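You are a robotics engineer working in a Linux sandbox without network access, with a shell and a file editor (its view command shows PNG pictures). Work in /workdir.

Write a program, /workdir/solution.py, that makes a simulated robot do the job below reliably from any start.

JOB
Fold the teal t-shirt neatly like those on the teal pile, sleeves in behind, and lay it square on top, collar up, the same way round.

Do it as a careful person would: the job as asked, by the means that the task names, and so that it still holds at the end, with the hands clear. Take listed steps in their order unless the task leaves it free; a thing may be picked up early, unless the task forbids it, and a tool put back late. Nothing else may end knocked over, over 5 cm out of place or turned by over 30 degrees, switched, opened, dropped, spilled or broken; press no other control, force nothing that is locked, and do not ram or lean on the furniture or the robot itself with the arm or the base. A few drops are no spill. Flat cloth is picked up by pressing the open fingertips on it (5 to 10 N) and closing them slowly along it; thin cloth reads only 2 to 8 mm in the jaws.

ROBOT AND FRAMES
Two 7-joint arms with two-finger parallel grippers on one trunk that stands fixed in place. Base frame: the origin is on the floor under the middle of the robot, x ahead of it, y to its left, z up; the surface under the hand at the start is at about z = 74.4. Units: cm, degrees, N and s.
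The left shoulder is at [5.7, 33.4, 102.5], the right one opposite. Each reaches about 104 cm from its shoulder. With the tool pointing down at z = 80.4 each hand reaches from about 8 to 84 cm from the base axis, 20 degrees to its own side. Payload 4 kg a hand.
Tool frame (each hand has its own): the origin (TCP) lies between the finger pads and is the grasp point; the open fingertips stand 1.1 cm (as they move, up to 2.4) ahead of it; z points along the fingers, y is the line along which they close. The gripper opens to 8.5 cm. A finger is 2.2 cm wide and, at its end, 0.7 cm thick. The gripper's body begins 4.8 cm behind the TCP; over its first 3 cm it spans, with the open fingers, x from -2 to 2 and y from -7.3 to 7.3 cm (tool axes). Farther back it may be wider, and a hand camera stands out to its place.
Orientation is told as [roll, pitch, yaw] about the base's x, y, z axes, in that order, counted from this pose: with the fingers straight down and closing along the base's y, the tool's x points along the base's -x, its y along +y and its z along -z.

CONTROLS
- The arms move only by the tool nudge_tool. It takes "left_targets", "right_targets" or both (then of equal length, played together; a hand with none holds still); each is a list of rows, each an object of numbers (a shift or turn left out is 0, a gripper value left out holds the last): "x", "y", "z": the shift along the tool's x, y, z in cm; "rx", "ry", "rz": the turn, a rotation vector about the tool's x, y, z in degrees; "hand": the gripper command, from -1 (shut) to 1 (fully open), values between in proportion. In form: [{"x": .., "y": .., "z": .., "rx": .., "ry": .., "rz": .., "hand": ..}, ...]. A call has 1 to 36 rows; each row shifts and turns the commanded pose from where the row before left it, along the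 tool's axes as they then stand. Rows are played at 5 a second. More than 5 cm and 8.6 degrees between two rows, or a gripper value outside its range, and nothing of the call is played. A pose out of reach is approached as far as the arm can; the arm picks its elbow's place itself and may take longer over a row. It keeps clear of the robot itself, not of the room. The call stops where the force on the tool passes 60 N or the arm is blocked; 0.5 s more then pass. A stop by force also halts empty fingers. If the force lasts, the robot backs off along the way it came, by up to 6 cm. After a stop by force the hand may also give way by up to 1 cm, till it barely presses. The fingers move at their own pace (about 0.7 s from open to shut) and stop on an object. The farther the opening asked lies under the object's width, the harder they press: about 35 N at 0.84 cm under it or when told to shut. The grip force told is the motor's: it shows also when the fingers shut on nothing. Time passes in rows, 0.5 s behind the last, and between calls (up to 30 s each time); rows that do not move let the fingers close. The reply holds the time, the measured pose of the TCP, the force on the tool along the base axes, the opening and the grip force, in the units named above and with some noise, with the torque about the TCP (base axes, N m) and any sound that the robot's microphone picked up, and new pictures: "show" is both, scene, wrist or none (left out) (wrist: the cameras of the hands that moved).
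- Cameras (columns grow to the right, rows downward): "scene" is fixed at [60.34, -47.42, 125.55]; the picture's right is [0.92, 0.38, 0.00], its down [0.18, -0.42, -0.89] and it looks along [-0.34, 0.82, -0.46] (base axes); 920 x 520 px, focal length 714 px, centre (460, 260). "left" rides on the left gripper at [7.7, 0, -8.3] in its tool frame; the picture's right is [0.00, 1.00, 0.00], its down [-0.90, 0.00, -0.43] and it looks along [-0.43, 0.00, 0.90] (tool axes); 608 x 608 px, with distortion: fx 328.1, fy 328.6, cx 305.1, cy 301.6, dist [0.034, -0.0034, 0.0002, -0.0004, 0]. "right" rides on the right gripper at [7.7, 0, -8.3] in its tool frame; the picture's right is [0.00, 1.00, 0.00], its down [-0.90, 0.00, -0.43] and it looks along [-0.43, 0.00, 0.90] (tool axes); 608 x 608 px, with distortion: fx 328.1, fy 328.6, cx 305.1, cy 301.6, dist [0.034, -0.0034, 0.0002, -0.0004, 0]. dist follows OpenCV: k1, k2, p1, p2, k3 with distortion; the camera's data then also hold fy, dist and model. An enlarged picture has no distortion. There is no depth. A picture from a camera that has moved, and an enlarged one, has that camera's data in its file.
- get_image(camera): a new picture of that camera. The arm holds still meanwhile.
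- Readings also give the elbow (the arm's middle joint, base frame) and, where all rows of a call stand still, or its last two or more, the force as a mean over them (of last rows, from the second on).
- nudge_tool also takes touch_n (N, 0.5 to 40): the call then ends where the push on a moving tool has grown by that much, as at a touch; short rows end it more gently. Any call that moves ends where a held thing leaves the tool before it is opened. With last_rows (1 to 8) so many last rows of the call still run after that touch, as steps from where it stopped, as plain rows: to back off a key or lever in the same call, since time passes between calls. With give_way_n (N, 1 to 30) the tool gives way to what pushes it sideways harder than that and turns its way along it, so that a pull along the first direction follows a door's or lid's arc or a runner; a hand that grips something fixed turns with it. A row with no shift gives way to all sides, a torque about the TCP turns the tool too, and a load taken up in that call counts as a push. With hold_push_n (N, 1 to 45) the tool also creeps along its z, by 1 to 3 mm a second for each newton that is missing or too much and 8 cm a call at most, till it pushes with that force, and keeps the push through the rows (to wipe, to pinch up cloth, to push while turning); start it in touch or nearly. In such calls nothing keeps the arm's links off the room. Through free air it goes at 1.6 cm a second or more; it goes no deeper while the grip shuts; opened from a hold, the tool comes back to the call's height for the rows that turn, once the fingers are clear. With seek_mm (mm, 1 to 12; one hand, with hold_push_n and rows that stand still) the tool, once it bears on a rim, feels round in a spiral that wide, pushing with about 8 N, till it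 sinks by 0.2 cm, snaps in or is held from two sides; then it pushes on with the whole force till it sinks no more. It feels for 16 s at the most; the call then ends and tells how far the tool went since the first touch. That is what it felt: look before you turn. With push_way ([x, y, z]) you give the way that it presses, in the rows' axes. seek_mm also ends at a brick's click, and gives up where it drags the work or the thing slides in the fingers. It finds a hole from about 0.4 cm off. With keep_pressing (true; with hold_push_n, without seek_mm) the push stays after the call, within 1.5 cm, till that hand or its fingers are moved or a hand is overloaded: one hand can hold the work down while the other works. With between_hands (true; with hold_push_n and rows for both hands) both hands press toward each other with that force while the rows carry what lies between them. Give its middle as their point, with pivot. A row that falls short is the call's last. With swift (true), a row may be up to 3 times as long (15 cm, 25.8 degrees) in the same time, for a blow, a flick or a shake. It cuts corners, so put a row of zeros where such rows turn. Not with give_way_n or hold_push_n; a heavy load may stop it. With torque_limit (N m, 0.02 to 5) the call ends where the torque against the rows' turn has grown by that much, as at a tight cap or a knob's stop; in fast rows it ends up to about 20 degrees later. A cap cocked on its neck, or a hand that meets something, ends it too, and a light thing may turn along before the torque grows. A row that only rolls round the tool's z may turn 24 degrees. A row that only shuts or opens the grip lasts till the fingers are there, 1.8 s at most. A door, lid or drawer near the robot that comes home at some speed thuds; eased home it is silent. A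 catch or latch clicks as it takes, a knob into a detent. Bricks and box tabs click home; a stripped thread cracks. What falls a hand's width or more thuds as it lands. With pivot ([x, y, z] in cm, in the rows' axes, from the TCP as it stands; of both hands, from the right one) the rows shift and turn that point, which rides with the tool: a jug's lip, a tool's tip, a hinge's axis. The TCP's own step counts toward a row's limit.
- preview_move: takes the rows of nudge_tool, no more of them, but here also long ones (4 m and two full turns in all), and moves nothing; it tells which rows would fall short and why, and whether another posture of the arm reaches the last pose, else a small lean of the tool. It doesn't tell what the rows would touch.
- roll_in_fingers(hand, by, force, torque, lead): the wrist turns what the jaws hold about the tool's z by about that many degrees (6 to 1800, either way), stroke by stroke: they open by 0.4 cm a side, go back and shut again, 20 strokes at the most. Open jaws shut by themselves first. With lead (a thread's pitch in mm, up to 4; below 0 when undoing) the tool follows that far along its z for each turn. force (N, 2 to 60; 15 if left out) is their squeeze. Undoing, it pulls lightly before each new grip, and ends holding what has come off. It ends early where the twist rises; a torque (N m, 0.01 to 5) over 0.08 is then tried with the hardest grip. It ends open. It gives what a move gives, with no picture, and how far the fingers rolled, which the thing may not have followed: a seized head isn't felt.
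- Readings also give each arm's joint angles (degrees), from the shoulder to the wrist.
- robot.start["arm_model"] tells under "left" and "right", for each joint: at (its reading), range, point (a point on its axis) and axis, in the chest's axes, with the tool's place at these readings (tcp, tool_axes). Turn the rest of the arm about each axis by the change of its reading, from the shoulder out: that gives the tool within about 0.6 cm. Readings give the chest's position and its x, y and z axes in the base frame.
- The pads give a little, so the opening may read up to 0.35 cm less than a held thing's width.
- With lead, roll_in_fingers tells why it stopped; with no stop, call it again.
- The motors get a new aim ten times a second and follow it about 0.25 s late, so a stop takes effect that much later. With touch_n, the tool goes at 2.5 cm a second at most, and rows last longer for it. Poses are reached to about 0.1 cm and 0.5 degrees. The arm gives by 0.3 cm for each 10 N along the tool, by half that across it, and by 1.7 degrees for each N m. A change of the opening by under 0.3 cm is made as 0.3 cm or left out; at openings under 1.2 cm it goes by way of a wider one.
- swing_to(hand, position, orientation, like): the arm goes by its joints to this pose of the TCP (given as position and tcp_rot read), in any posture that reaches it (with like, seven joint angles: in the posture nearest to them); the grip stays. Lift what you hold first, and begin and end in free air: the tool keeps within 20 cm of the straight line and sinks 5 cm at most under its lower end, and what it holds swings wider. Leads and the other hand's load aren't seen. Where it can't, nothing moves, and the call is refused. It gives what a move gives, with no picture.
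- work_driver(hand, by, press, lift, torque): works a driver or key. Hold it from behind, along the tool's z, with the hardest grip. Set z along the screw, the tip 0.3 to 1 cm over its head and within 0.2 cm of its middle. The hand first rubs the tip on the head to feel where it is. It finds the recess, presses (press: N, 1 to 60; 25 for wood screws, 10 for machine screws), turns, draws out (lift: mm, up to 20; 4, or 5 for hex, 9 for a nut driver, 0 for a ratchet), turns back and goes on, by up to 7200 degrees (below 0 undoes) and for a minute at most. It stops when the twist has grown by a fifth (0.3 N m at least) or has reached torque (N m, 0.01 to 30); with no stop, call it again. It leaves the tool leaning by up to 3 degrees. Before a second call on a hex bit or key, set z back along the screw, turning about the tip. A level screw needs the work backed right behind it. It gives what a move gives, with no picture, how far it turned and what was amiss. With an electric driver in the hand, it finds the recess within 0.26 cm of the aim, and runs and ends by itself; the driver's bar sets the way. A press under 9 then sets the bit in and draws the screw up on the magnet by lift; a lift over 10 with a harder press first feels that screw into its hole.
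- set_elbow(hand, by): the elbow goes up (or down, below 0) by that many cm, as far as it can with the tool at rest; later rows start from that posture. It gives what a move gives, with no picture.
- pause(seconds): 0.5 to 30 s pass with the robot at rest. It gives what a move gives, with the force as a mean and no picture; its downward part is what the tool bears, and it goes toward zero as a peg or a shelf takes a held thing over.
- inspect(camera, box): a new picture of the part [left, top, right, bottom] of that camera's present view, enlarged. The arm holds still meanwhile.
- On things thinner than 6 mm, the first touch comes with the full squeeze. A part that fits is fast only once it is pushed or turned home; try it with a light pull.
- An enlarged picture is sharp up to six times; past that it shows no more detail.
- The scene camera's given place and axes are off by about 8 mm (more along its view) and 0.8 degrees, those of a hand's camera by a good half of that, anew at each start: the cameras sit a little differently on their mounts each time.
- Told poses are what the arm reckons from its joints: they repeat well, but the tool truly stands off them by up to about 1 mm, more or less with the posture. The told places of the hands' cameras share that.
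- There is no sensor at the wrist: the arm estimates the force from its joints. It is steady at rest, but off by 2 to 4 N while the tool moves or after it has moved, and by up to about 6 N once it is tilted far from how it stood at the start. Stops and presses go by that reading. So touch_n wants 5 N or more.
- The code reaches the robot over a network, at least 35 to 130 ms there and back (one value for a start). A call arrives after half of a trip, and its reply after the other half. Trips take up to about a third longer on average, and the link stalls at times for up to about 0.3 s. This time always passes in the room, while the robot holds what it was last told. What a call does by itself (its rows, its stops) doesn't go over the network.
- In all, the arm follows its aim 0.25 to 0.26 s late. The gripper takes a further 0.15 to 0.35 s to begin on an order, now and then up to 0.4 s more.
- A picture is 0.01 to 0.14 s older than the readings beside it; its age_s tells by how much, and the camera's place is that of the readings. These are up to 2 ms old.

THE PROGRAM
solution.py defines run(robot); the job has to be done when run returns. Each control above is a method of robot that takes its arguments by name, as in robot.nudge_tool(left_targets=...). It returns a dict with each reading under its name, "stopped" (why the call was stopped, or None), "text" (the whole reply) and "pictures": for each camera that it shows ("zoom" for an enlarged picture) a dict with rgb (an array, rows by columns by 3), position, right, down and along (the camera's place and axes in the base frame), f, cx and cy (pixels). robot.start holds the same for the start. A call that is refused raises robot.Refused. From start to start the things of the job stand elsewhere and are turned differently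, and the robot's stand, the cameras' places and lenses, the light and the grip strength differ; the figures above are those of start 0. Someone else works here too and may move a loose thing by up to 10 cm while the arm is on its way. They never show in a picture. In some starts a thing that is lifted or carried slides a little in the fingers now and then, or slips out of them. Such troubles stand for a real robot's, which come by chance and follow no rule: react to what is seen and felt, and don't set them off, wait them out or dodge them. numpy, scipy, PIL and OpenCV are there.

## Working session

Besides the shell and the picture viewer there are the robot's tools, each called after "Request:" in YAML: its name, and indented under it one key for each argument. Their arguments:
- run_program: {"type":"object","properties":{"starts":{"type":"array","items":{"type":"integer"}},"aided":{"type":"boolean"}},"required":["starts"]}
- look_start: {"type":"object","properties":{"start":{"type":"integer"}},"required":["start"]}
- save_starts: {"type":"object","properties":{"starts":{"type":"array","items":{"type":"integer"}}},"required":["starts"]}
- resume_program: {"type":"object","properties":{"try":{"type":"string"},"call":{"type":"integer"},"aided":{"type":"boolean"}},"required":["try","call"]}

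Start 0 reads:
time_s: 0.0
left_position: [52.68, 32.92, 100.4]
left_tcp_rot: [0.0, 0.1, 0.0]
left_ft_force: [0.0, 0.0, 0.0]
left_wrist_torque: [0.0, 0.0, 0.0]
left_width: 8.52
left_gripper_force: 0.1
left_joint angles: [-39.7, 55.1, -93.3, 82.9, 55.5, 96.9, 133.6]
left_elbow: [31.5, 55.69, 127.08]
right_position: [45.36, -7.8, 107.36]
right_tcp_rot: [0.0, 0.0, -0.1]
right_ft_force: [0.0, 0.0, 0.0]
right_wrist_torque: [0.0, 0.0, 0.0]
right_width: 8.52
right_gripper_force: 0.1
right_joint angles: [19.9, 23.0, -19.8, 73.9, 7.6, 84.4, 140.9]
right_elbow: [21.4, -28.0, 141.28]
chest position: [-0.01, 0.0, 102.48]
chest axes: [[1.0, -0.0003, 0.0], [0.0003, 1.0, 0.0], [0.0, 0.0, 1.0]]
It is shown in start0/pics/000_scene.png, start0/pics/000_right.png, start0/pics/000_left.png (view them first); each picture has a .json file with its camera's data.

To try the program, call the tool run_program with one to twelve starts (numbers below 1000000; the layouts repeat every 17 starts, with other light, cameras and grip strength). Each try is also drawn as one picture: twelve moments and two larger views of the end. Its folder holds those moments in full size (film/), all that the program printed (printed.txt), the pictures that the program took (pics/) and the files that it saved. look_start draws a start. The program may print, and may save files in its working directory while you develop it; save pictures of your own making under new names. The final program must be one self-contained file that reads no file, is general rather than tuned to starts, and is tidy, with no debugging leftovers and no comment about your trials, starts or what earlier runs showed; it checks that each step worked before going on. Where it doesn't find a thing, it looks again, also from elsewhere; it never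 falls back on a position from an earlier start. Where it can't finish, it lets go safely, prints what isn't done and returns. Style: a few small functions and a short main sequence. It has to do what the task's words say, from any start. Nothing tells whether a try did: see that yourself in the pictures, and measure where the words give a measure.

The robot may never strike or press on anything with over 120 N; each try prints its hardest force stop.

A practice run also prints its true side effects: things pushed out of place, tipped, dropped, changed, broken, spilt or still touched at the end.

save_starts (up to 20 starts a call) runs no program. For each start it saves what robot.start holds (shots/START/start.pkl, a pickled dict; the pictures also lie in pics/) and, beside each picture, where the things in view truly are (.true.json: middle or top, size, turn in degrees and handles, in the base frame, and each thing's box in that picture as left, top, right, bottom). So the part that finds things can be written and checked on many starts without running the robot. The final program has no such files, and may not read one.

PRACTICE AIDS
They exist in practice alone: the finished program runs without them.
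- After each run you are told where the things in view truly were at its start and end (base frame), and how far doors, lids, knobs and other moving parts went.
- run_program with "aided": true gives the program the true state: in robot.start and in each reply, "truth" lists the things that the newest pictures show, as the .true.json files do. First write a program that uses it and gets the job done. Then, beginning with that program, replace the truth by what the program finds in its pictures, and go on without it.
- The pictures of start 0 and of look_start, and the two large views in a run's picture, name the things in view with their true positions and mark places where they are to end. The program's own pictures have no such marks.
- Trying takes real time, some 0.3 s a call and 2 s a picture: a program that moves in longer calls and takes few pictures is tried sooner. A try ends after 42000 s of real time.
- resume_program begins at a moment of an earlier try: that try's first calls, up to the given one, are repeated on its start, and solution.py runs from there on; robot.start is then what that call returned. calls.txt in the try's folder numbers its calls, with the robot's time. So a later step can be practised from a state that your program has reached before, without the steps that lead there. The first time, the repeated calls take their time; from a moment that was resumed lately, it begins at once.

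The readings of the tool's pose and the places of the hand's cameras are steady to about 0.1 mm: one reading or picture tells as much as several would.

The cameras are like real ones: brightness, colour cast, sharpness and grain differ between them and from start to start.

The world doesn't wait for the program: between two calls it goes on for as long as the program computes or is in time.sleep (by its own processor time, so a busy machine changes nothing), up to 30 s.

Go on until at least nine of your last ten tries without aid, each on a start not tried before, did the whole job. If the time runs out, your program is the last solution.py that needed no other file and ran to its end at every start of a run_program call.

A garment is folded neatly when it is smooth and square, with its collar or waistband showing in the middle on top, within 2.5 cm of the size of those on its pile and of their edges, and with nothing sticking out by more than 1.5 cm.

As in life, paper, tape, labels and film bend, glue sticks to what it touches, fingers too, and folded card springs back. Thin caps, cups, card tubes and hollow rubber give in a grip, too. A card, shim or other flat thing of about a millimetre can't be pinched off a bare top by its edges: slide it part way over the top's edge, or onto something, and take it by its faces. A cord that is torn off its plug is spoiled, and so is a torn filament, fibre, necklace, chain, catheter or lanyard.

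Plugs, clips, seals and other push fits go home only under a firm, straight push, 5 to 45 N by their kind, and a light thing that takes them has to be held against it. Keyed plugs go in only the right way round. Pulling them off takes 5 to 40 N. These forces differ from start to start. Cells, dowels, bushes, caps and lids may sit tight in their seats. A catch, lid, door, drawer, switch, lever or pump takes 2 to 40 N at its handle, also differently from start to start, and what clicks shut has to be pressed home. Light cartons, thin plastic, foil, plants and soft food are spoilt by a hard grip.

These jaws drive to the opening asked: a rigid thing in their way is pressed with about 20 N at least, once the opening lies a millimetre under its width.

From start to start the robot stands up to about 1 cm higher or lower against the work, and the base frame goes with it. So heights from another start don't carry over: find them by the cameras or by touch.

View /workdir/start0/pics/000_scene.png

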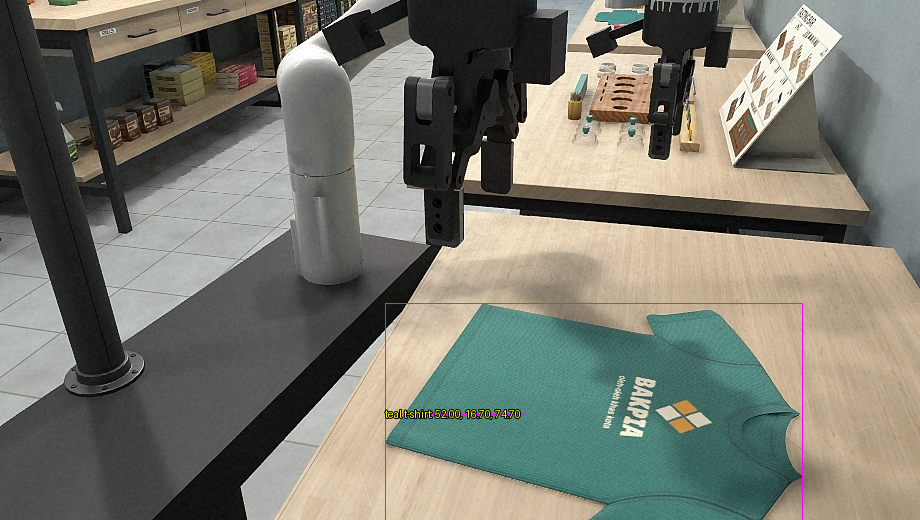

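View /workdir/start0/pics/000_right.png

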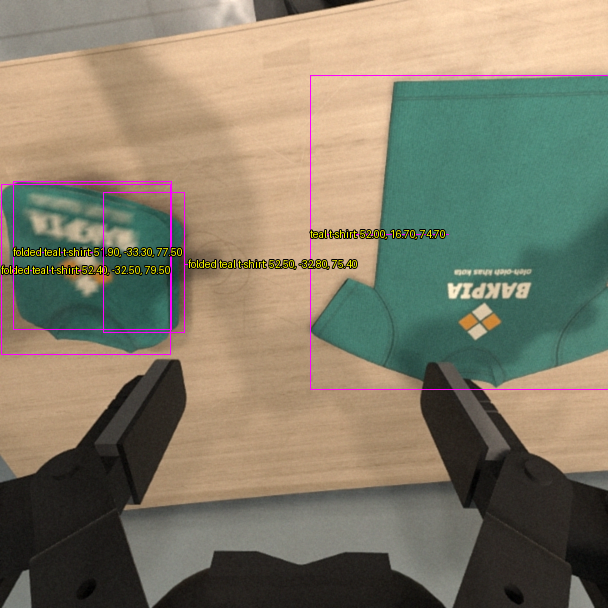

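View /workdir/start0/pics/000_left.png

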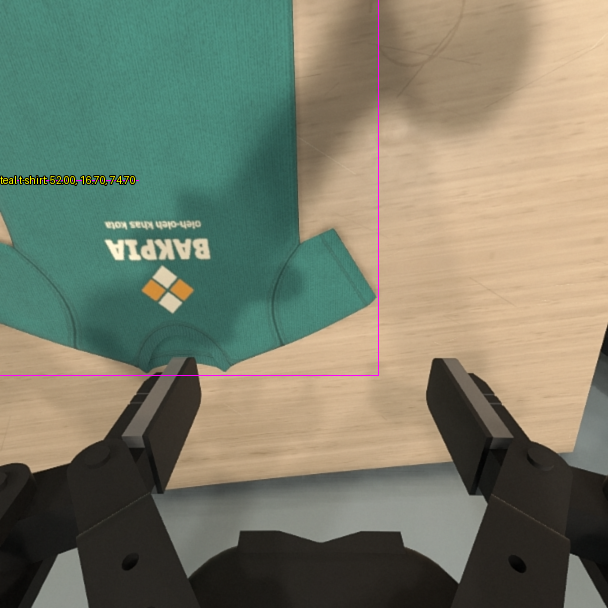

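```bash
cd /workdir; find . -type f | head -50; for f in start0/pics/*.json; do echo $f; cat $f; echo; done; nproc; free -g; python3 -V; python3 -c "import cv2, scipy, numpy; print(cv2.__version__, scipy.__version__, numpy.__version__)"; pip list 2>/dev/null | head -80
```

```text
./start0/pics/000_scene.png
./start0/pics/000_left.json
./start0/pics/000_left.png
./start0/pics/000_scene.json
./start0/pics/000_right.png
./start0/pics/000_right.json
start0/pics/000_left.json
{"position": [45.08, 32.83, 108.51], "right": [0.0007, 1.0, 0.0014], "down": [0.9029, -0.0011, 0.4299], "along": [0.4299, 0.001, -0.9029], "f": 328.1, "cx": 305.1, "cy": 301.6, "fy": 328.6, "dist": [0.034, -0.0034, 0.0002, -0.0004, 0], "model": "radial", "age_s": 0.018}
start0/pics/000_right.json
{"position": [37.63, -7.79, 115.59], "right": [0.003, 1.0, 0.0007], "down": [0.9023, -0.003, 0.4312], "along": [0.4312, -0.0007, -0.9023], "f": 328.1, "cx": 305.1, "cy": 301.6, "fy": 328.6, "dist": [0.034, -0.0034, 0.0002, -0.0004, 0], "model": "radial", "age_s": 0.046}
start0/pics/000_scene.json
{"position": [60.34, -47.42, 125.55], "right": [0.9238, 0.3829, 0.0], "down": [0.1754, -0.4232, -0.8889], "along": [-0.3404, 0.8212, -0.4581], "f": 714.3, "cx": 460.0, "cy": 260.0, "age_s": 0.087}
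2
               total        used        free      shared  buff/cache   available
Mem:               3           0           3           0           0           3
Swap:              0           0           0
Python 3.13.15
4.12.0 1.16.1 2.3.5
```

Request:
save_starts:
  starts: [0,1,2,3,4,5,6,7,8,9,10,11,12,13,14,15,16]

```text
shots/0: start.pkl, pics/000_scene.true.json, pics/000_right.true.json, pics/000_left.true.json
shots/1: start.pkl, pics/000_scene.true.json, pics/000_right.true.json, pics/000_left.true.json
shots/2: start.pkl, pics/000_scene.true.json, pics/000_right.true.json, pics/000_left.true.json
shots/3: start.pkl, pics/000_scene.true.json, pics/000_right.true.json, pics/000_left.true.json
shots/4: start.pkl, pics/000_scene.true.json, pics/000_right.true.json, pics/000_left.true.json
shots/5: start.pkl, pics/000_scene.true.json, pics/000_right.true.json, pics/000_left.true.json
shots/6: start.pkl, pics/000_scene.true.json, pics/000_right.true.json, pics/000_left.true.json
shots/7: start.pkl, pics/000_scene.true.json, pics/000_right.true.json, pics/000_left.true.json
shots/8: start.pkl, pics/000_scene.true.json, pics/000_right.true.json, pics/000_left.true.json
shots/9: start.pkl, pics/000_scene.true.json, pics/000_right.true.json, pics/000_left.true.json
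shots/10: start.pkl, pics/000_scene.true.json, pics/000_right.true.json, pics/000_left.true.json
shots/11: start.pkl, pics/000_scene.true.json, pics/000_right.true.json, pics/000_left.true.json
shots/12: start.pkl, pics/000_scene.true.json, pics/000_right.true.json, pics/000_left.true.json
shots/13: start.pkl, pics/000_scene.true.json, pics/000_right.true.json, pics/000_left.true.json
shots/14: start.pkl, pics/000_scene.true.json, pics/000_right.true.json, pics/000_left.true.json
shots/15: start.pkl, pics/000_scene.true.json, pics/000_right.true.json, pics/000_left.true.json
shots/16: start.pkl, pics/000_scene.true.json, pics/000_right.true.json, pics/000_left.true.json
```

Request:
look_start:
  start: 1

```text
time_s: 0.0
left_position: [51.6, 17.12, 100.92]
left_tcp_rot: [0.0, 0.0, 0.0]
left_ft_force: [0.0, 0.0, 0.0]
left_wrist_torque: [0.0, 0.0, 0.0]
left_width: 8.53
left_gripper_force: 0.1
left_joint angles: [-5.9, 31.3, -41.9, 79.5, 20.9, 77.1, 143.5]
left_elbow: [27.31, 35.9, 138.69]
right_position: [48.42, -24.75, 106.48]
right_tcp_rot: [0.0, -0.1, 0.0]
right_ft_force: [0.0, 0.0, 0.0]
right_wrist_torque: [0.0, 0.0, 0.0]
right_width: 8.53
right_gripper_force: 0.0
right_joint angles: [-30.5, 31.8, -70.7, 81.4, 29.9, 87.3, 141.4]
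right_elbow: [24.21, -44.82, 138.5]
chest position: [-0.01, -0.0, 102.48]
chest axes: [[1.0, 0.0001, 0.0], [-0.0001, 1.0, 0.0], [0.0, 0.0, 1.0]]
pictures: runs/002_start1/pics/000_scene.png, runs/002_start1/pics/000_right.png, runs/002_start1/pics/000_left.png
```

```bash
cd /workdir; ls shots/0/pics; cat shots/0/pics/*.true.json; python3 -c "
import pickle
d=pickle.load(open('shots/0/start.pkl','rb'))
for k,v in d.items():
    if k=='pictures':
        for c,p in v.items(): print(c,{a:(b if a!='rgb' else b.shape) for a,b in p.items()})
    else: print(k,v)
"
cat > /tmp/m.py <<'E'
import pickle,cv2,numpy as np
for g in range(3):
    rows=[]
    for s in range(g*6,min(17,g*6+6)):
        d=pickle.load(open(f'shots/{s}/start.pkl','rb'))['pictures']
        ims=[cv2.resize(d['scene']['rgb'],(531,300))]+[cv2.resize(d[c]['rgb'],(300,300)) for c in('right','left')]
        r=np.hstack(ims).copy(); cv2.putText(r,str(s),(5,30),0,1,(255,0,0),2); rows.append(r)
    cv2.imwrite(f'/tmp/m{g}.png',np.vstack(rows)[...,::-1])
E
python3 /tmp/m.py
```

```text
000_left.json
000_left.png
000_left.true.json
000_right.json
000_right.png
000_right.true.json
000_scene.json
000_scene.png
000_scene.true.json
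{"time_s": 0.0, "things": [{"name": "teal t-shirt", "centre": [52.0, 16.7, 74.7], "corners": [[31.8, 1.2, 74.7], [62.5, -6.2, 74.7], [61.7, 39.9, 74.7], [31.3, 31.4, 74.6]], "top_z": 75.3, "own_corners": [[31.3, 31.4, 74.6], [31.8, 1.2, 74.7], [62.5, -6.2, 74.7], [61.7, 39.9, 74.7]], "lies_open": 1.0, "neck": [70.0, 17.0, 74.6], "box": [-8, -11, 378, 375]}, {"name": "folded teal t-shirt", "centre": [52.4, -32.5, 79.5], "size": [18.0, 19.9, 2.0], "yaw": -103.0, "tilt": 0, "foot_top_z": [78.5, 80.5]}, {"name": "folded teal t-shirt", "centre": [51.9, -33.3, 77.5], "size": [18.0, 19.9, 2.0], "yaw": -102.0, "tilt": 0, "foot_top_z": [76.2, 78.7]}, {"name": "folded teal t-shirt", "centre": [52.5, -32.8, 75.4], "size": [18.0, 19.9, 2.0], "yaw": -104.0, "tilt": 0, "foot_top_z": [74.2, 76.7]}]}{"time_s": 0.0, "things": [{"name": "teal t-shirt", "centre": [52.0, 16.7, 74.7], "corners": [[31.8, 1.2, 74.7], [62.5, -6.2, 74.7], [61.7, 39.9, 74.7], [31.3, 31.4, 74.6]], "top_z": 75.3, "own_corners": [[31.3, 31.4, 74.6], [31.8, 1.2, 74.7], [62.5, -6.2, 74.7], [61.7, 39.9, 74.7]], "lies_open": 1.0, "neck": [70.0, 17.0, 74.6], "box": [310, 75, 614, 389]}, {"name": "folded teal t-shirt", "centre": [52.4, -32.5, 79.5], "size": [18.0, 19.9, 2.0], "yaw": -103.0, "tilt": 0, "foot_top_z": [78.5, 80.5], "box": [1, 184, 170, 354]}, {"name": "folded teal t-shirt", "centre": [51.9, -33.3, 77.5], "size": [18.0, 19.9, 2.0], "yaw": -102.0, "tilt": 0, "foot_top_z": [76.2, 78.7], "box": [13, 181, 171, 329]}, {"name": "folded teal t-shirt", "centre": [52.5, -32.8, 75.4], "size": [18.0, 19.9, 2.0], "yaw": -104.0, "tilt": 0, "foot_top_z": [74.2, 76.7], "box": [103, 192, 184, 332]}]}{"time_s": 0.0, "things": [{"name": "teal t-shirt", "centre": [52.0, 16.7, 74.7], "corners": [[31.8, 1.2, 74.7], [62.5, -6.2, 74.7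], [61.7, 39.9, 74.7], [31.3, 31.4, 74.6]], "top_z": 75.3, "own_corners": [[31.3, 31.4, 74.6], [31.8, 1.2, 74.7], [62.5, -6.2, 74.7], [61.7, 39.9, 74.7]], "lies_open": 1.0, "neck": [70.0, 17.0, 74.6], "box": [385, 303, 802, 520]}, {"name": "folded teal t-shirt", "centre": [52.4, -32.5, 79.5], "size": [18.0, 19.9, 2.0], "yaw": -103.0, "tilt": 0, "foot_top_z": [78.5, 80.5]}, {"name": "folded teal t-shirt", "centre": [51.9, -33.3, 77.5], "size": [18.0, 19.9, 2.0], "yaw": -102.0, "tilt": 0, "foot_top_z": [76.2, 78.7]}, {"name": "folded teal t-shirt", "centre": [52.5, -32.8, 75.4], "size": [18.0, 19.9, 2.0], "yaw": -104.0, "tilt": 0, "foot_top_z": [74.2, 76.7]}]}stopped None
text time_s: 0.0
left_position: [52.68, 32.92, 100.4]
left_tcp_rot: [0.0, 0.1, 0.0]
left_ft_force: [0.0, 0.0, 0.0]
left_wrist_torque: [0.0, 0.0, 0.0]
left_width: 8.52
left_gripper_force: 0.1
left_joint angles: [-39.7, 55.1, -93.3, 82.9, 55.5, 96.9, 133.6]
left_elbow: [31.5, 55.69, 127.08]
right_position: [45.36, -7.8, 107.36]
right_tcp_rot: [0.0, 0.0, -0.1]
right_ft_force: [0.0, 0.0, 0.0]
right_wrist_torque: [0.0, 0.0, 0.0]
right_width: 8.52
right_gripper_force: 0.1
right_joint angles: [19.9, 23.0, -19.8, 73.9, 7.6, 84.4, 140.9]
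right_elbow: [21.4, -28.0, 141.28]
chest position: [-0.01, 0.0, 102.48]
chest axes: [[1.0, -0.0003, 0.0], [0.0003, 1.0, 0.0], [0.0, 0.0, 1.0]]
time_s 0.0
left_position [52.68, 32.92, 100.4]
left_tcp_rot [0.0, 0.1, 0.0]
left_ft_force [0.0, 0.0, 0.0]
left_wrist_torque [0.0, 0.0, 0.0]
left_width 8.52
left_gripper_force 0.1
left_joint angles [-39.7, 55.1, -93.3, 82.9, 55.5, 96.9, 133.6]
left_elbow [31.5, 55.69, 127.08]
right_position [45.36, -7.8, 107.36]
right_tcp_rot [0.0, 0.0, -0.1]
right_ft_force [0.0, 0.0, 0.0]
right_wrist_torque [0.0, 0.0, 0.0]
right_width 8.52
right_gripper_force 0.1
right_joint angles [19.9, 23.0, -19.8, 73.9, 7.6, 84.4, 140.9]
right_elbow [21.4, -28.0, 141.28]
chest position [-0.01, 0.0, 102.48]
chest axes [[1.0, -0.0003, 0.0], [0.0003, 1.0, 0.0], [0.0, 0.0, 1.0]]
scene {'position': array([ 60.34, -47.42, 125.55]), 'right': array([0.9238, 0.3829, 0.    ]), 'down': array([ 0.1754, -0.4232, -0.8889]), 'along': array([-0.3404,  0.8212, -0.4581]), 'f': 714.3, 'cx': 460.0, 'cy': 260.0, 'age_s': 0.087, 'rgb': (520, 920, 3)}
right {'position': array([ 37.63,  -7.79, 115.59]), 'right': array([3.e-03, 1.e+00, 7.e-04]), 'down': array([ 0.9023, -0.003 ,  0.4312]), 'along': array([ 4.312e-01, -7.000e-04, -9.023e-01]), 'f': 328.1, 'cx': 305.1, 'cy': 301.6, 'fy': 328.6, 'dist': array([ 0.034 , -0.0034,  0.0002, -0.0004,  0.    ]), 'model': 'radial', 'age_s': 0.046, 'rgb': (608, 608, 3)}
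left {'position': array([ 45.08,  32.83, 108.51]), 'right': array([7.0e-04, 1.0e+00, 1.4e-03]), 'down': array([ 0.9029, -0.0011,  0.4299]), 'along': array([ 0.4299,  0.001 , -0.9029]), 'f': 328.1, 'cx': 305.1, 'cy': 301.6, 'fy': 328.6, 'dist': array([ 0.034 , -0.0034,  0.0002, -0.0004,  0.    ]), 'model': 'radial', 'age_s': 0.018, 'rgb': (608, 608, 3)}
arm_model {'left': {'at': [-39.69, 55.06, -93.34, 82.89, 55.49, 96.86, 133.6], 'range': [[-175.0, 175.0], [-126.0, 126.0], [-175.0, 175.0], [2.0, 145.0], [-175.0, 175.0], [-117.0, 117.0], [-175.0, 175.0]], 'point': [[6.0, 33.0, -12.84], [5.66, 33.41, 0.0], [18.52, 44.92, 12.05], [31.49, 55.72, 24.62], [45.47, 40.54, 27.61], [52.71, 32.92, 28.86], [52.68, 32.92, 12.12]], 'axis': [[0.0, 0.0, -1.0], [-0.6386, 0.7696, 0.0], [0.6308, 0.5234, 0.5728], [0.4772, 0.3203, -0.8183], [0.6852, -0.7187, 0.1183], [0.7238, 0.69, -0.0001], [-0.001, 0.0008, -1.0]], 'slides': [False, False, False, False, False, False, False], 'tcp': [52.67, 32.93, -2.09], 'tool_axes': [[-1.0, -0.0006, 0.001], [-0.0006, 1.0, 0.0008], [-0.001, 0.0008, -1.0]]}, 'right': {'at': [19.94, 22.97, -19.78, 73.93, 7.64, 84.36, 140.87], 'range': [[-175.0, 175.0], [-126.0, 126.0], [-175.0, 175.0], [2.0, 145.0], [-175.0, 175.0], [-117.0, 117.0], [-175.0, 175.0]], 'point': [[6.0, -33.0, -12.84], [6.18, -33.51, 0.0], [14.12, -31.31, 19.37], [21.45, -28.01, 38.82], [37.18, -14.46, 36.87], [45.36, -7.81, 35.83], [45.35, -7.79, 19.08]], 'axis': [[0.0, 0.0, 1.0], [-0.341, 0.9401, 0.0], [-0.3669, -0.1331, -0.9207], [-0.6137, 0.7784, 0.1321], [-0.7734, -0.6263, 0.098], [-0.6294, 0.7771, -0.0002], [-0.0004, -0.0001, 1.0]], 'slides': [False, False, False, False, False, False, False], 'tcp': [45.36, -7.79, 4.88], 'tool_axes': [[-1.0, 0.0021, -0.0004], [0.0021, 1.0, 0.0001], [0.0004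, 0.0001, -1.0]]}}
```

View /tmp/m0.png

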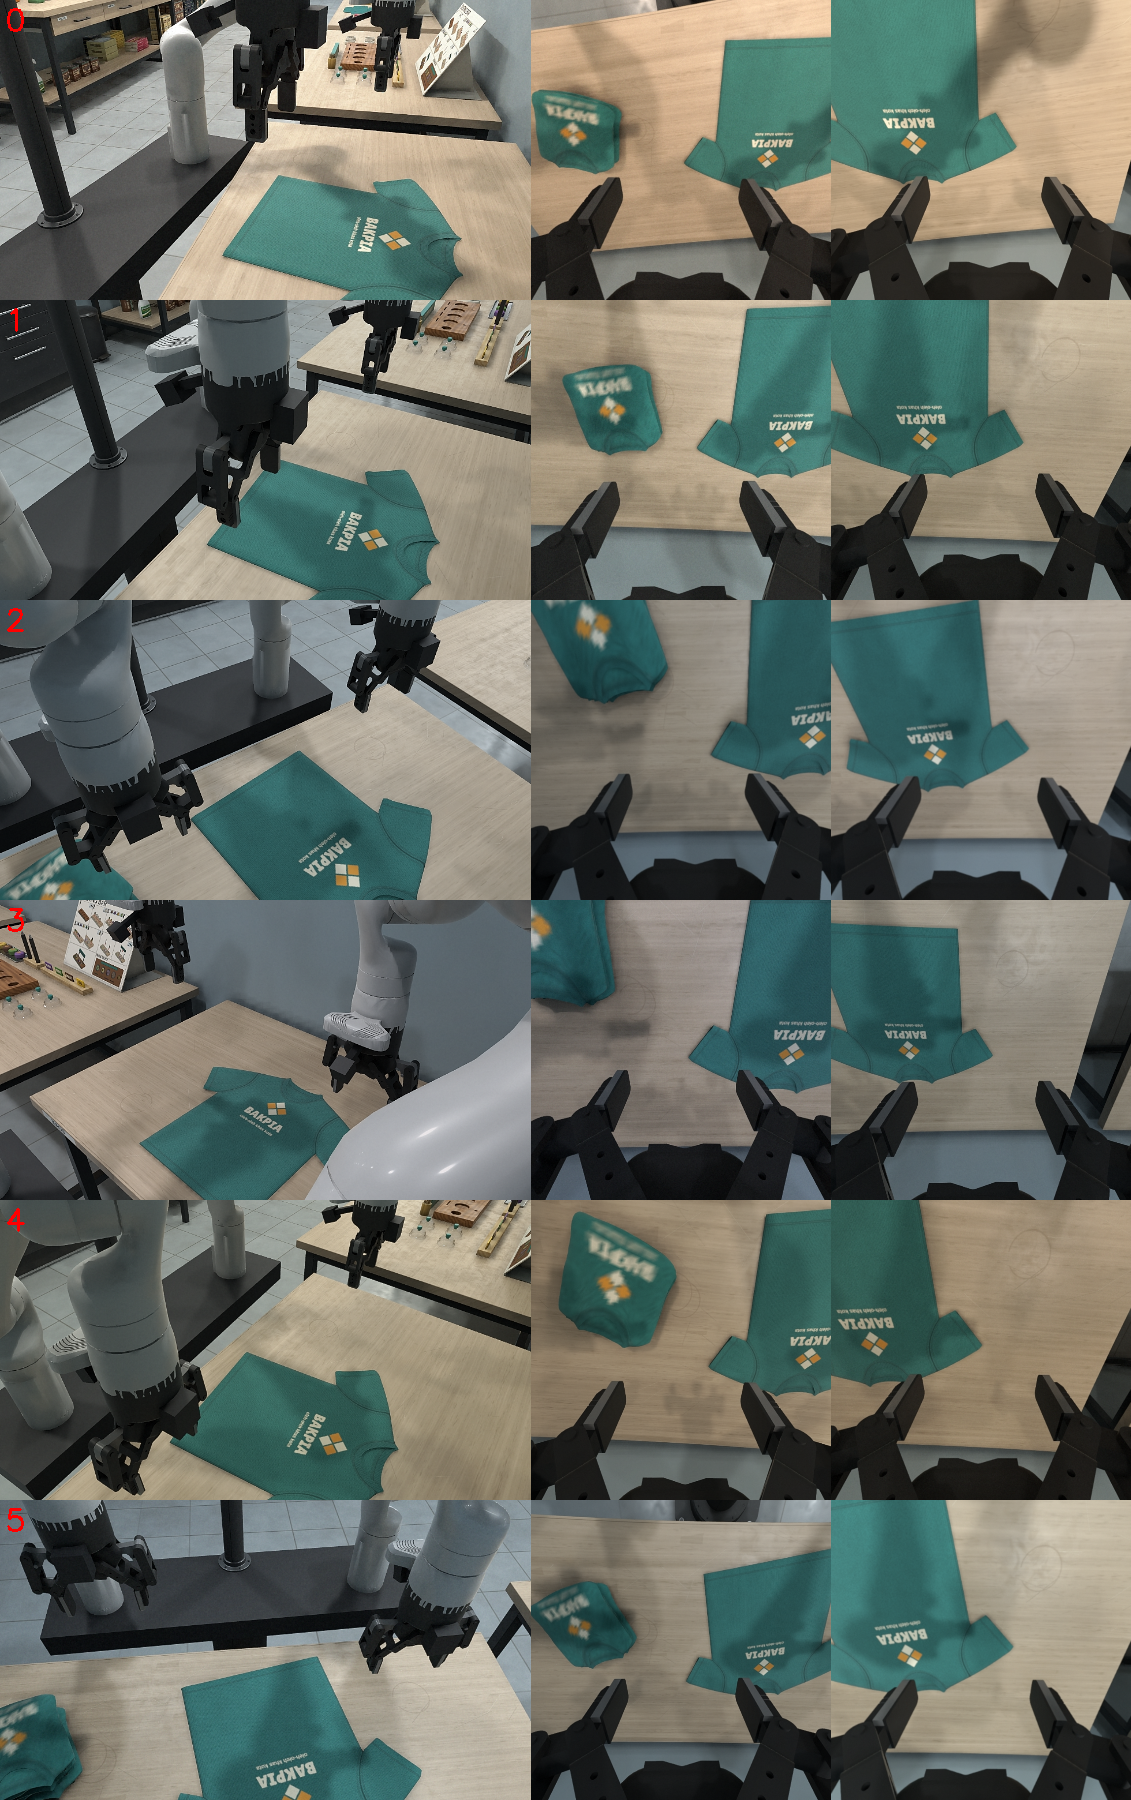

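View /tmp/m1.png

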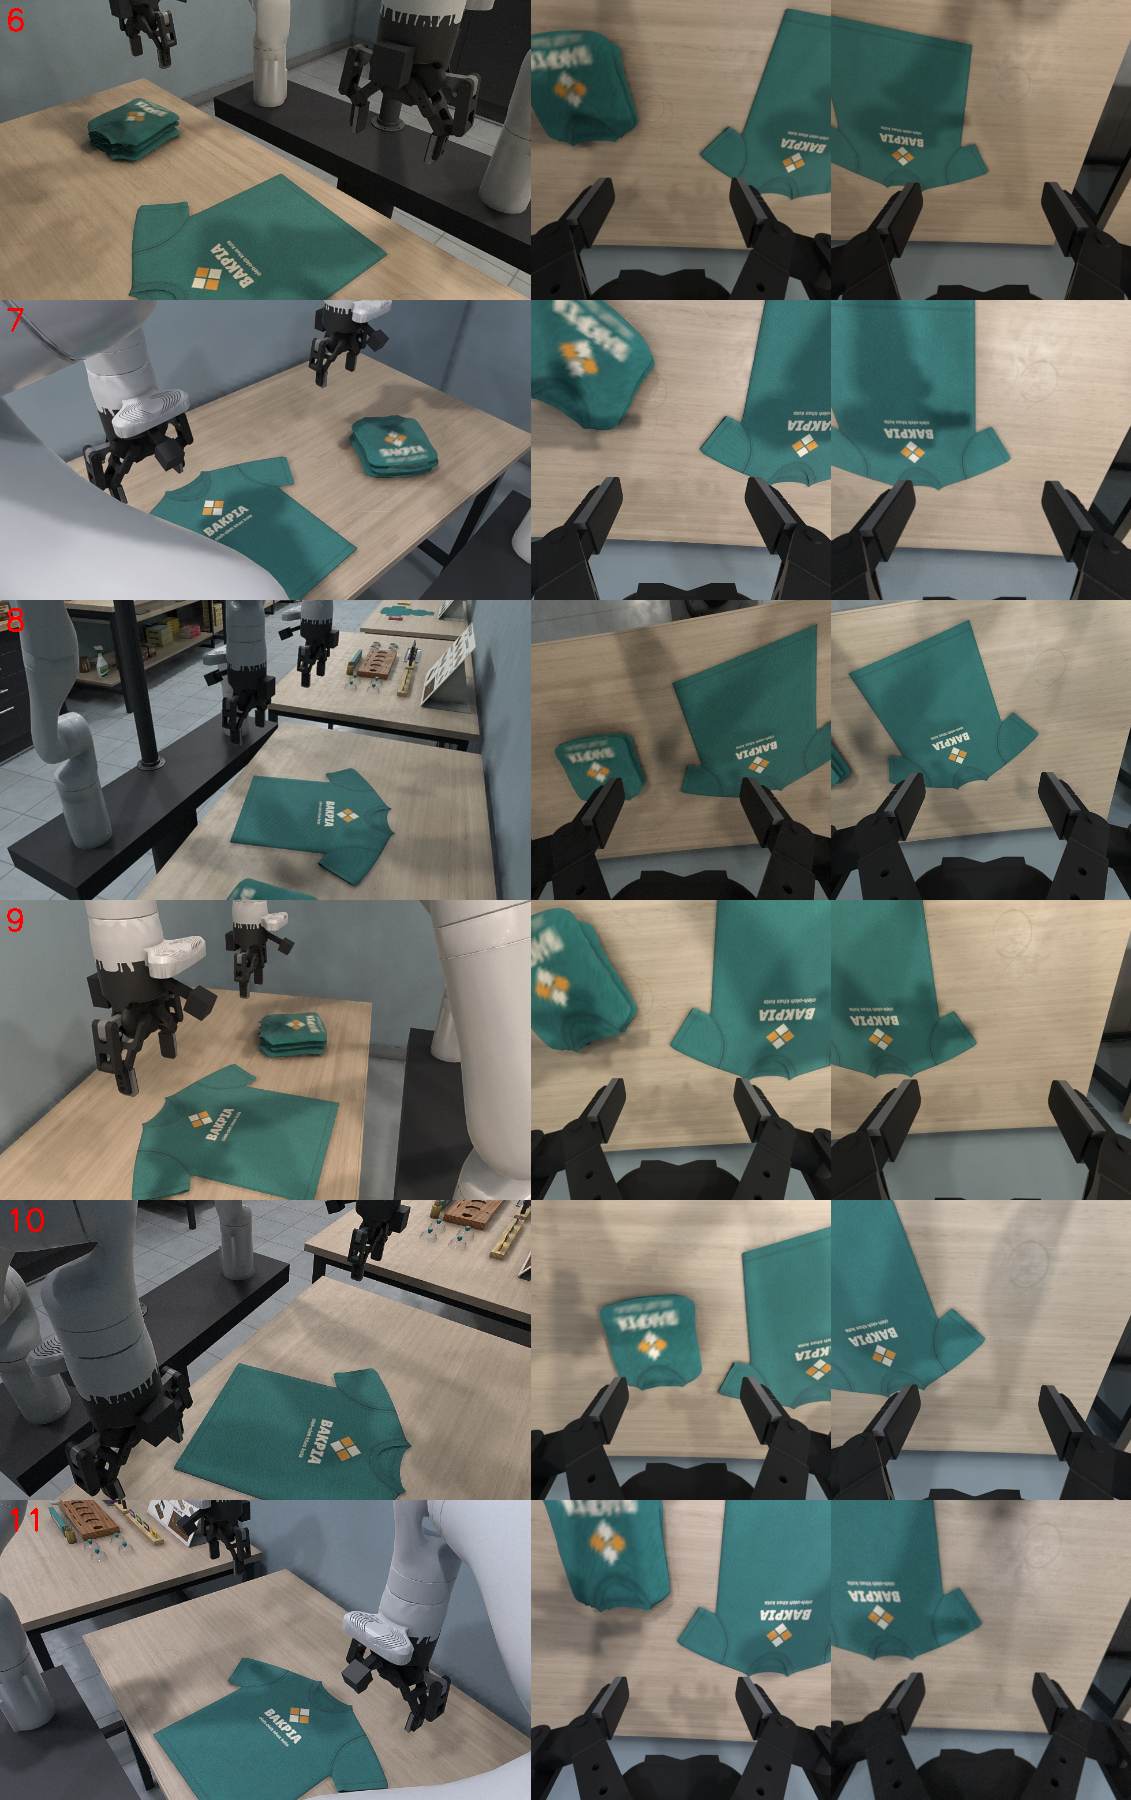

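View /tmp/m2.png

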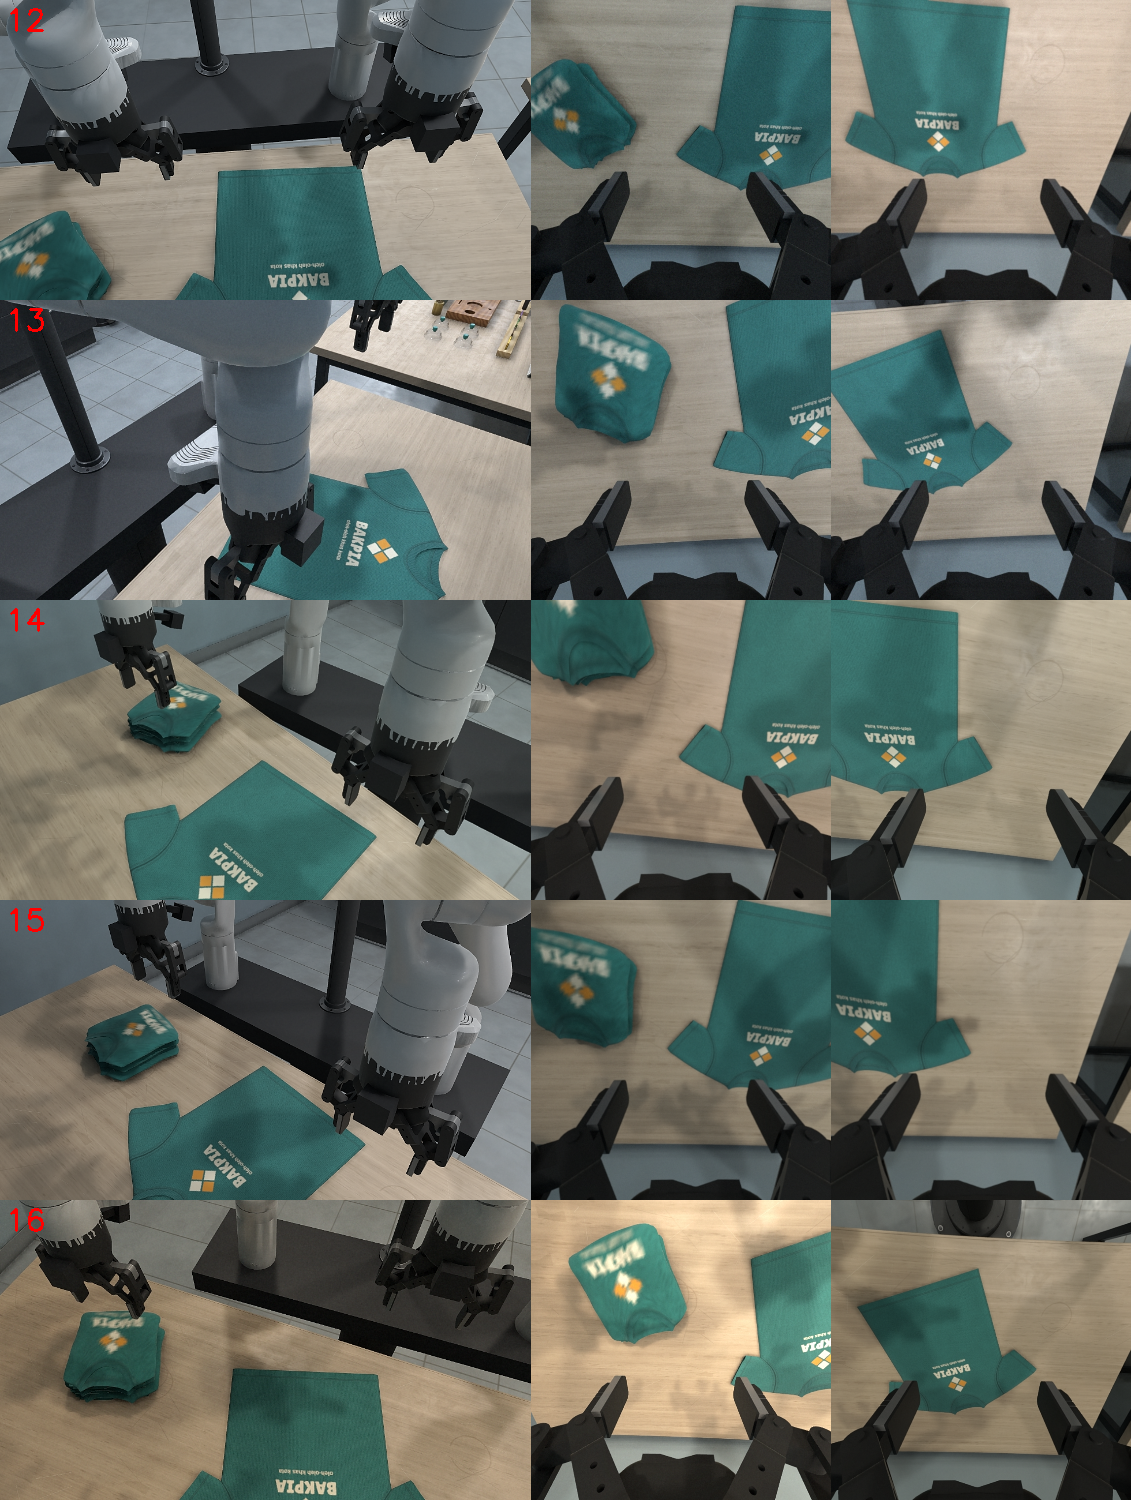

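```bash
cd /workdir; cat > /tmp/t.py <<'E'
import json,numpy as np
for s in range(17):
    T=json.load(open(f'shots/{s}/pics/000_right.true.json'))['things']
    sh=[t for t in T if t['name']=='teal t-shirt'][0]
    c=np.array(sh['own_corners']); n=np.array(sh['neck']); hm=(c[0]+c[1])/2
    ax=n-hm
    print(s,'ctr',sh['centre'],'ang %.1f'%np.degrees(np.arctan2(ax[1],ax[0])),'L %.1f'%np.linalg.norm(ax),'W %.1f'%np.linalg.norm(c[0]-c[1]),'S %.1f'%np.linalg.norm(c[2]-c[3]), sh['top_z'], 'hem',hm.round(1))
    for t in T:
        if t is not sh: print('     ',t['name'],t['centre'],t['size'],t['yaw'],t['foot_top_z'])
E
python3 /tmp/t.py
```

```text
0 ctr [52.0, 16.7, 74.7] ang 1.0 L 38.5 W 30.2 S 46.1 75.3 hem [31.6 16.3 74.6]
      folded teal t-shirt [52.4, -32.5, 79.5] [18.0, 19.9, 2.0] -103.0 [78.5, 80.5]
      folded teal t-shirt [51.9, -33.3, 77.5] [18.0, 19.9, 2.0] -102.0 [76.2, 78.7]
      folded teal t-shirt [52.5, -32.8, 75.4] [18.0, 19.9, 2.0] -104.0 [74.2, 76.7]
1 ctr [50.8, 3.5, 73.6] ang 0.2 L 38.5 W 30.1 S 46.1 74.3 hem [30.3  3.4 73.6]
      folded teal t-shirt [49.8, -38.8, 78.5] [18.0, 19.9, 2.0] -83.0 [77.4, 79.5]
      folded teal t-shirt [50.3, -38.5, 74.4] [18.0, 19.9, 2.0] -84.0 [73.1, 75.6]
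2 ctr [51.3, 14.0, 73.7] ang 7.9 L 38.5 W 30.1 S 46.0 74.4 hem [31.  11.2 73.8]
      folded teal t-shirt [39.8, -28.4, 78.6] [18.0, 19.9, 2.0] -74.0 [77.6, 79.6]
      folded teal t-shirt [39.8, -28.7, 76.5] [18.0, 19.9, 2.0] -73.0 [75.3, 77.8]
      folded teal t-shirt [40.2, -28.0, 74.5] [18.0, 19.9, 2.0] -75.0 [73.3, 75.7]
3 ctr [52.8, 5.6, 73.9] ang -1.3 L 38.5 W 30.1 S 46.0 74.5 hem [32.3  6.1 73.8]
      folded teal t-shirt [38.7, -40.7, 78.7] [18.0, 19.9, 2.0] -96.0 [77.7, 79.8]
      folded teal t-shirt [38.6, -41.4, 76.7] [18.0, 19.9, 2.0] -95.0 [75.4, 77.9]
      folded teal t-shirt [39.1, -40.9, 74.7] [18.0, 19.9, 2.0] -97.0 [73.4, 75.9]
4 ctr [51.9, -9.6, 74.3] ang 2.9 L 38.5 W 30.1 S 46.1 74.9 hem [ 31.4 -10.6  74.2]
      folded teal t-shirt [44.8, -51.5, 79.1] [18.0, 19.9, 2.0] -116.0 [78.1, 80.1]
      folded teal t-shirt [44.0, -52.2, 77.1] [18.0, 19.9, 2.0] -114.0 [75.8, 78.3]
      folded teal t-shirt [44.8, -51.8, 75.0] [18.0, 19.9, 2.0] -117.0 [73.8, 76.3]
5 ctr [52.2, 3.7, 75.0] ang 9.2 L 38.5 W 30.1 S 46.0 75.6 hem [32.   0.5 75. ]
      folded teal t-shirt [46.4, -42.4, 79.9] [18.0, 19.9, 2.0] -69.0 [78.8, 80.9]
      folded teal t-shirt [46.5, -42.8, 77.8] [18.0, 19.9, 2.0] -68.0 [76.6, 79.0]
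      folded teal t-shirt [46.8, -41.9, 75.8] [18.0, 19.9, 2.0] -71.0 [74.5, 77.0]
6 ctr [53.7, 4.9, 74.0] ang -9.2 L 38.5 W 30.1 S 46.1 74.6 hem [33.5  8.2 74. ]
      folded teal t-shirt [44.8, -43.7, 78.8] [18.0, 19.9, 2.0] -84.0 [77.8, 79.8]
      folded teal t-shirt [44.7, -44.0, 76.8] [18.0, 19.9, 2.0] -83.0 [75.5, 78.0]
      folded teal t-shirt [45.2, -43.4, 74.7] [18.0, 19.9, 2.0] -85.0 [73.5, 76.0]
7 ctr [51.3, 8.4, 74.8] ang -0.8 L 38.5 W 30.1 S 46.1 75.5 hem [30.8  8.6 74.8]
      folded teal t-shirt [43.4, -35.9, 79.7] [18.0, 19.9, 2.0] -127.0 [78.7, 80.7]
      folded teal t-shirt [42.3, -36.1, 77.6] [18.0, 19.9, 2.0] -126.0 [76.4, 78.9]
      folded teal t-shirt [43.1, -35.8, 75.6] [18.0, 19.9, 2.0] -129.0 [74.4, 76.8]
8 ctr [51.9, 2.6, 74.8] ang 20.0 L 38.5 W 30.1 S 46.0 75.4 hem [32.6 -4.4 74.8]
      folded teal t-shirt [59.0, -36.4, 79.6] [18.0, 19.9, 2.0] -82.0 [78.6, 80.7]
      folded teal t-shirt [59.1, -37.1, 77.6] [18.0, 19.9, 2.0] -81.0 [76.3, 78.8]
      folded teal t-shirt [59.6, -36.4, 75.6] [18.0, 19.9, 2.0] -83.0 [74.3, 76.8]
9 ctr [50.6, 12.6, 73.2] ang 1.4 L 38.6 W 30.1 S 46.0 73.9 hem [30.  12.  73.2]
      folded teal t-shirt [49.1, -27.7, 78.1] [18.0, 19.9, 2.0] -68.0 [77.1, 79.1]
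      folded teal t-shirt [49.1, -28.0, 76.0] [18.0, 19.9, 2.0] -67.0 [74.8, 77.3]
      folded teal t-shirt [49.4, -27.2, 74.0] [18.0, 19.9, 2.0] -70.0 [72.8, 75.2]
10 ctr [54.5, -9.5, 74.3] ang 13.8 L 38.5 W 30.1 S 46.0 74.9 hem [ 34.6 -14.4  74.2]
      folded teal t-shirt [54.7, -44.6, 79.1] [18.0, 19.9, 2.0] -84.0 [78.1, 80.1]
      folded teal t-shirt [54.7, -45.0, 77.1] [18.0, 19.9, 2.0] -83.0 [75.8, 78.3]
11 ctr [45.2, -3.7, 74.7] ang 0.2 L 38.5 W 30.1 S 46.1 75.3 hem [24.7 -3.8 74.6]
      folded teal t-shirt [36.8, -37.5, 79.5] [18.0, 19.9, 2.0] -88.0 [78.5, 80.5]
      folded teal t-shirt [37.3, -37.3, 75.4] [18.0, 19.9, 2.0] -89.0 [74.2, 76.7]
12 ctr [49.3, 14.5, 74.9] ang -3.6 L 38.5 W 30.1 S 46.0 75.5 hem [28.9 15.7 74.8]
      folded teal t-shirt [47.8, -29.9, 79.7] [18.0, 19.9, 2.0] -57.0 [78.7, 80.7]
      folded teal t-shirt [47.9, -31.1, 77.7] [18.0, 19.9, 2.0] -56.0 [76.4, 78.9]
      folded teal t-shirt [48.0, -30.1, 75.6] [18.0, 19.9, 2.0] -59.0 [74.4, 76.9]
13 ctr [50.8, 16.8, 73.5] ang 17.4 L 38.5 W 30.2 S 46.1 74.1 hem [31.3 10.7 73.4]
      folded teal t-shirt [48.1, -23.4, 78.3] [18.0, 19.9, 2.0] -111.0 [77.3, 79.4]
      folded teal t-shirt [48.1, -23.7, 74.3] [18.0, 19.9, 2.0] -112.0 [73.0, 75.5]
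14 ctr [55.9, -9.3, 73.4] ang -3.9 L 38.5 W 30.2 S 46.0 74.1 hem [35.5 -7.8 73.4]
      folded teal t-shirt [37.8, -47.2, 78.3] [18.0, 19.9, 2.0] -80.0 [77.3, 79.3]
      folded teal t-shirt [37.8, -47.6, 76.2] [18.0, 19.9, 2.0] -79.0 [75.0, 77.5]
      folded teal t-shirt [38.2, -46.8, 74.2] [18.0, 19.9, 2.0] -81.0 [72.9, 75.4]
15 ctr [49.5, 11.9, 74.5] ang -8.7 L 38.5 W 30.1 S 46.1 75.2 hem [29.2 15.  74.6]
      folded teal t-shirt [42.2, -28.0, 79.4] [18.0, 19.9, 2.0] -103.0 [78.4, 80.4]
      folded teal t-shirt [41.9, -28.7, 77.3] [18.0, 19.9, 2.0] -102.0 [76.1, 78.6]
      folded teal t-shirt [42.5, -28.2, 75.3] [18.0, 19.9, 2.0] -105.0 [74.1, 76.5]
16 ctr [53.3, -6.3, 73.7] ang 16.7 L 38.5 W 30.1 S 46.1 74.4 hem [ 33.7 -12.2  73.8]
      folded teal t-shirt [44.2, -49.6, 78.6] [18.0, 19.9, 2.0] -70.0 [77.6, 79.6]
      folded teal t-shirt [44.2, -50.0, 76.5] [18.0, 19.9, 2.0] -69.0 [75.3, 77.8]
      folded teal t-shirt [44.5, -49.1, 74.5] [18.0, 19.9, 2.0] -71.0 [73.3, 75.7]
```

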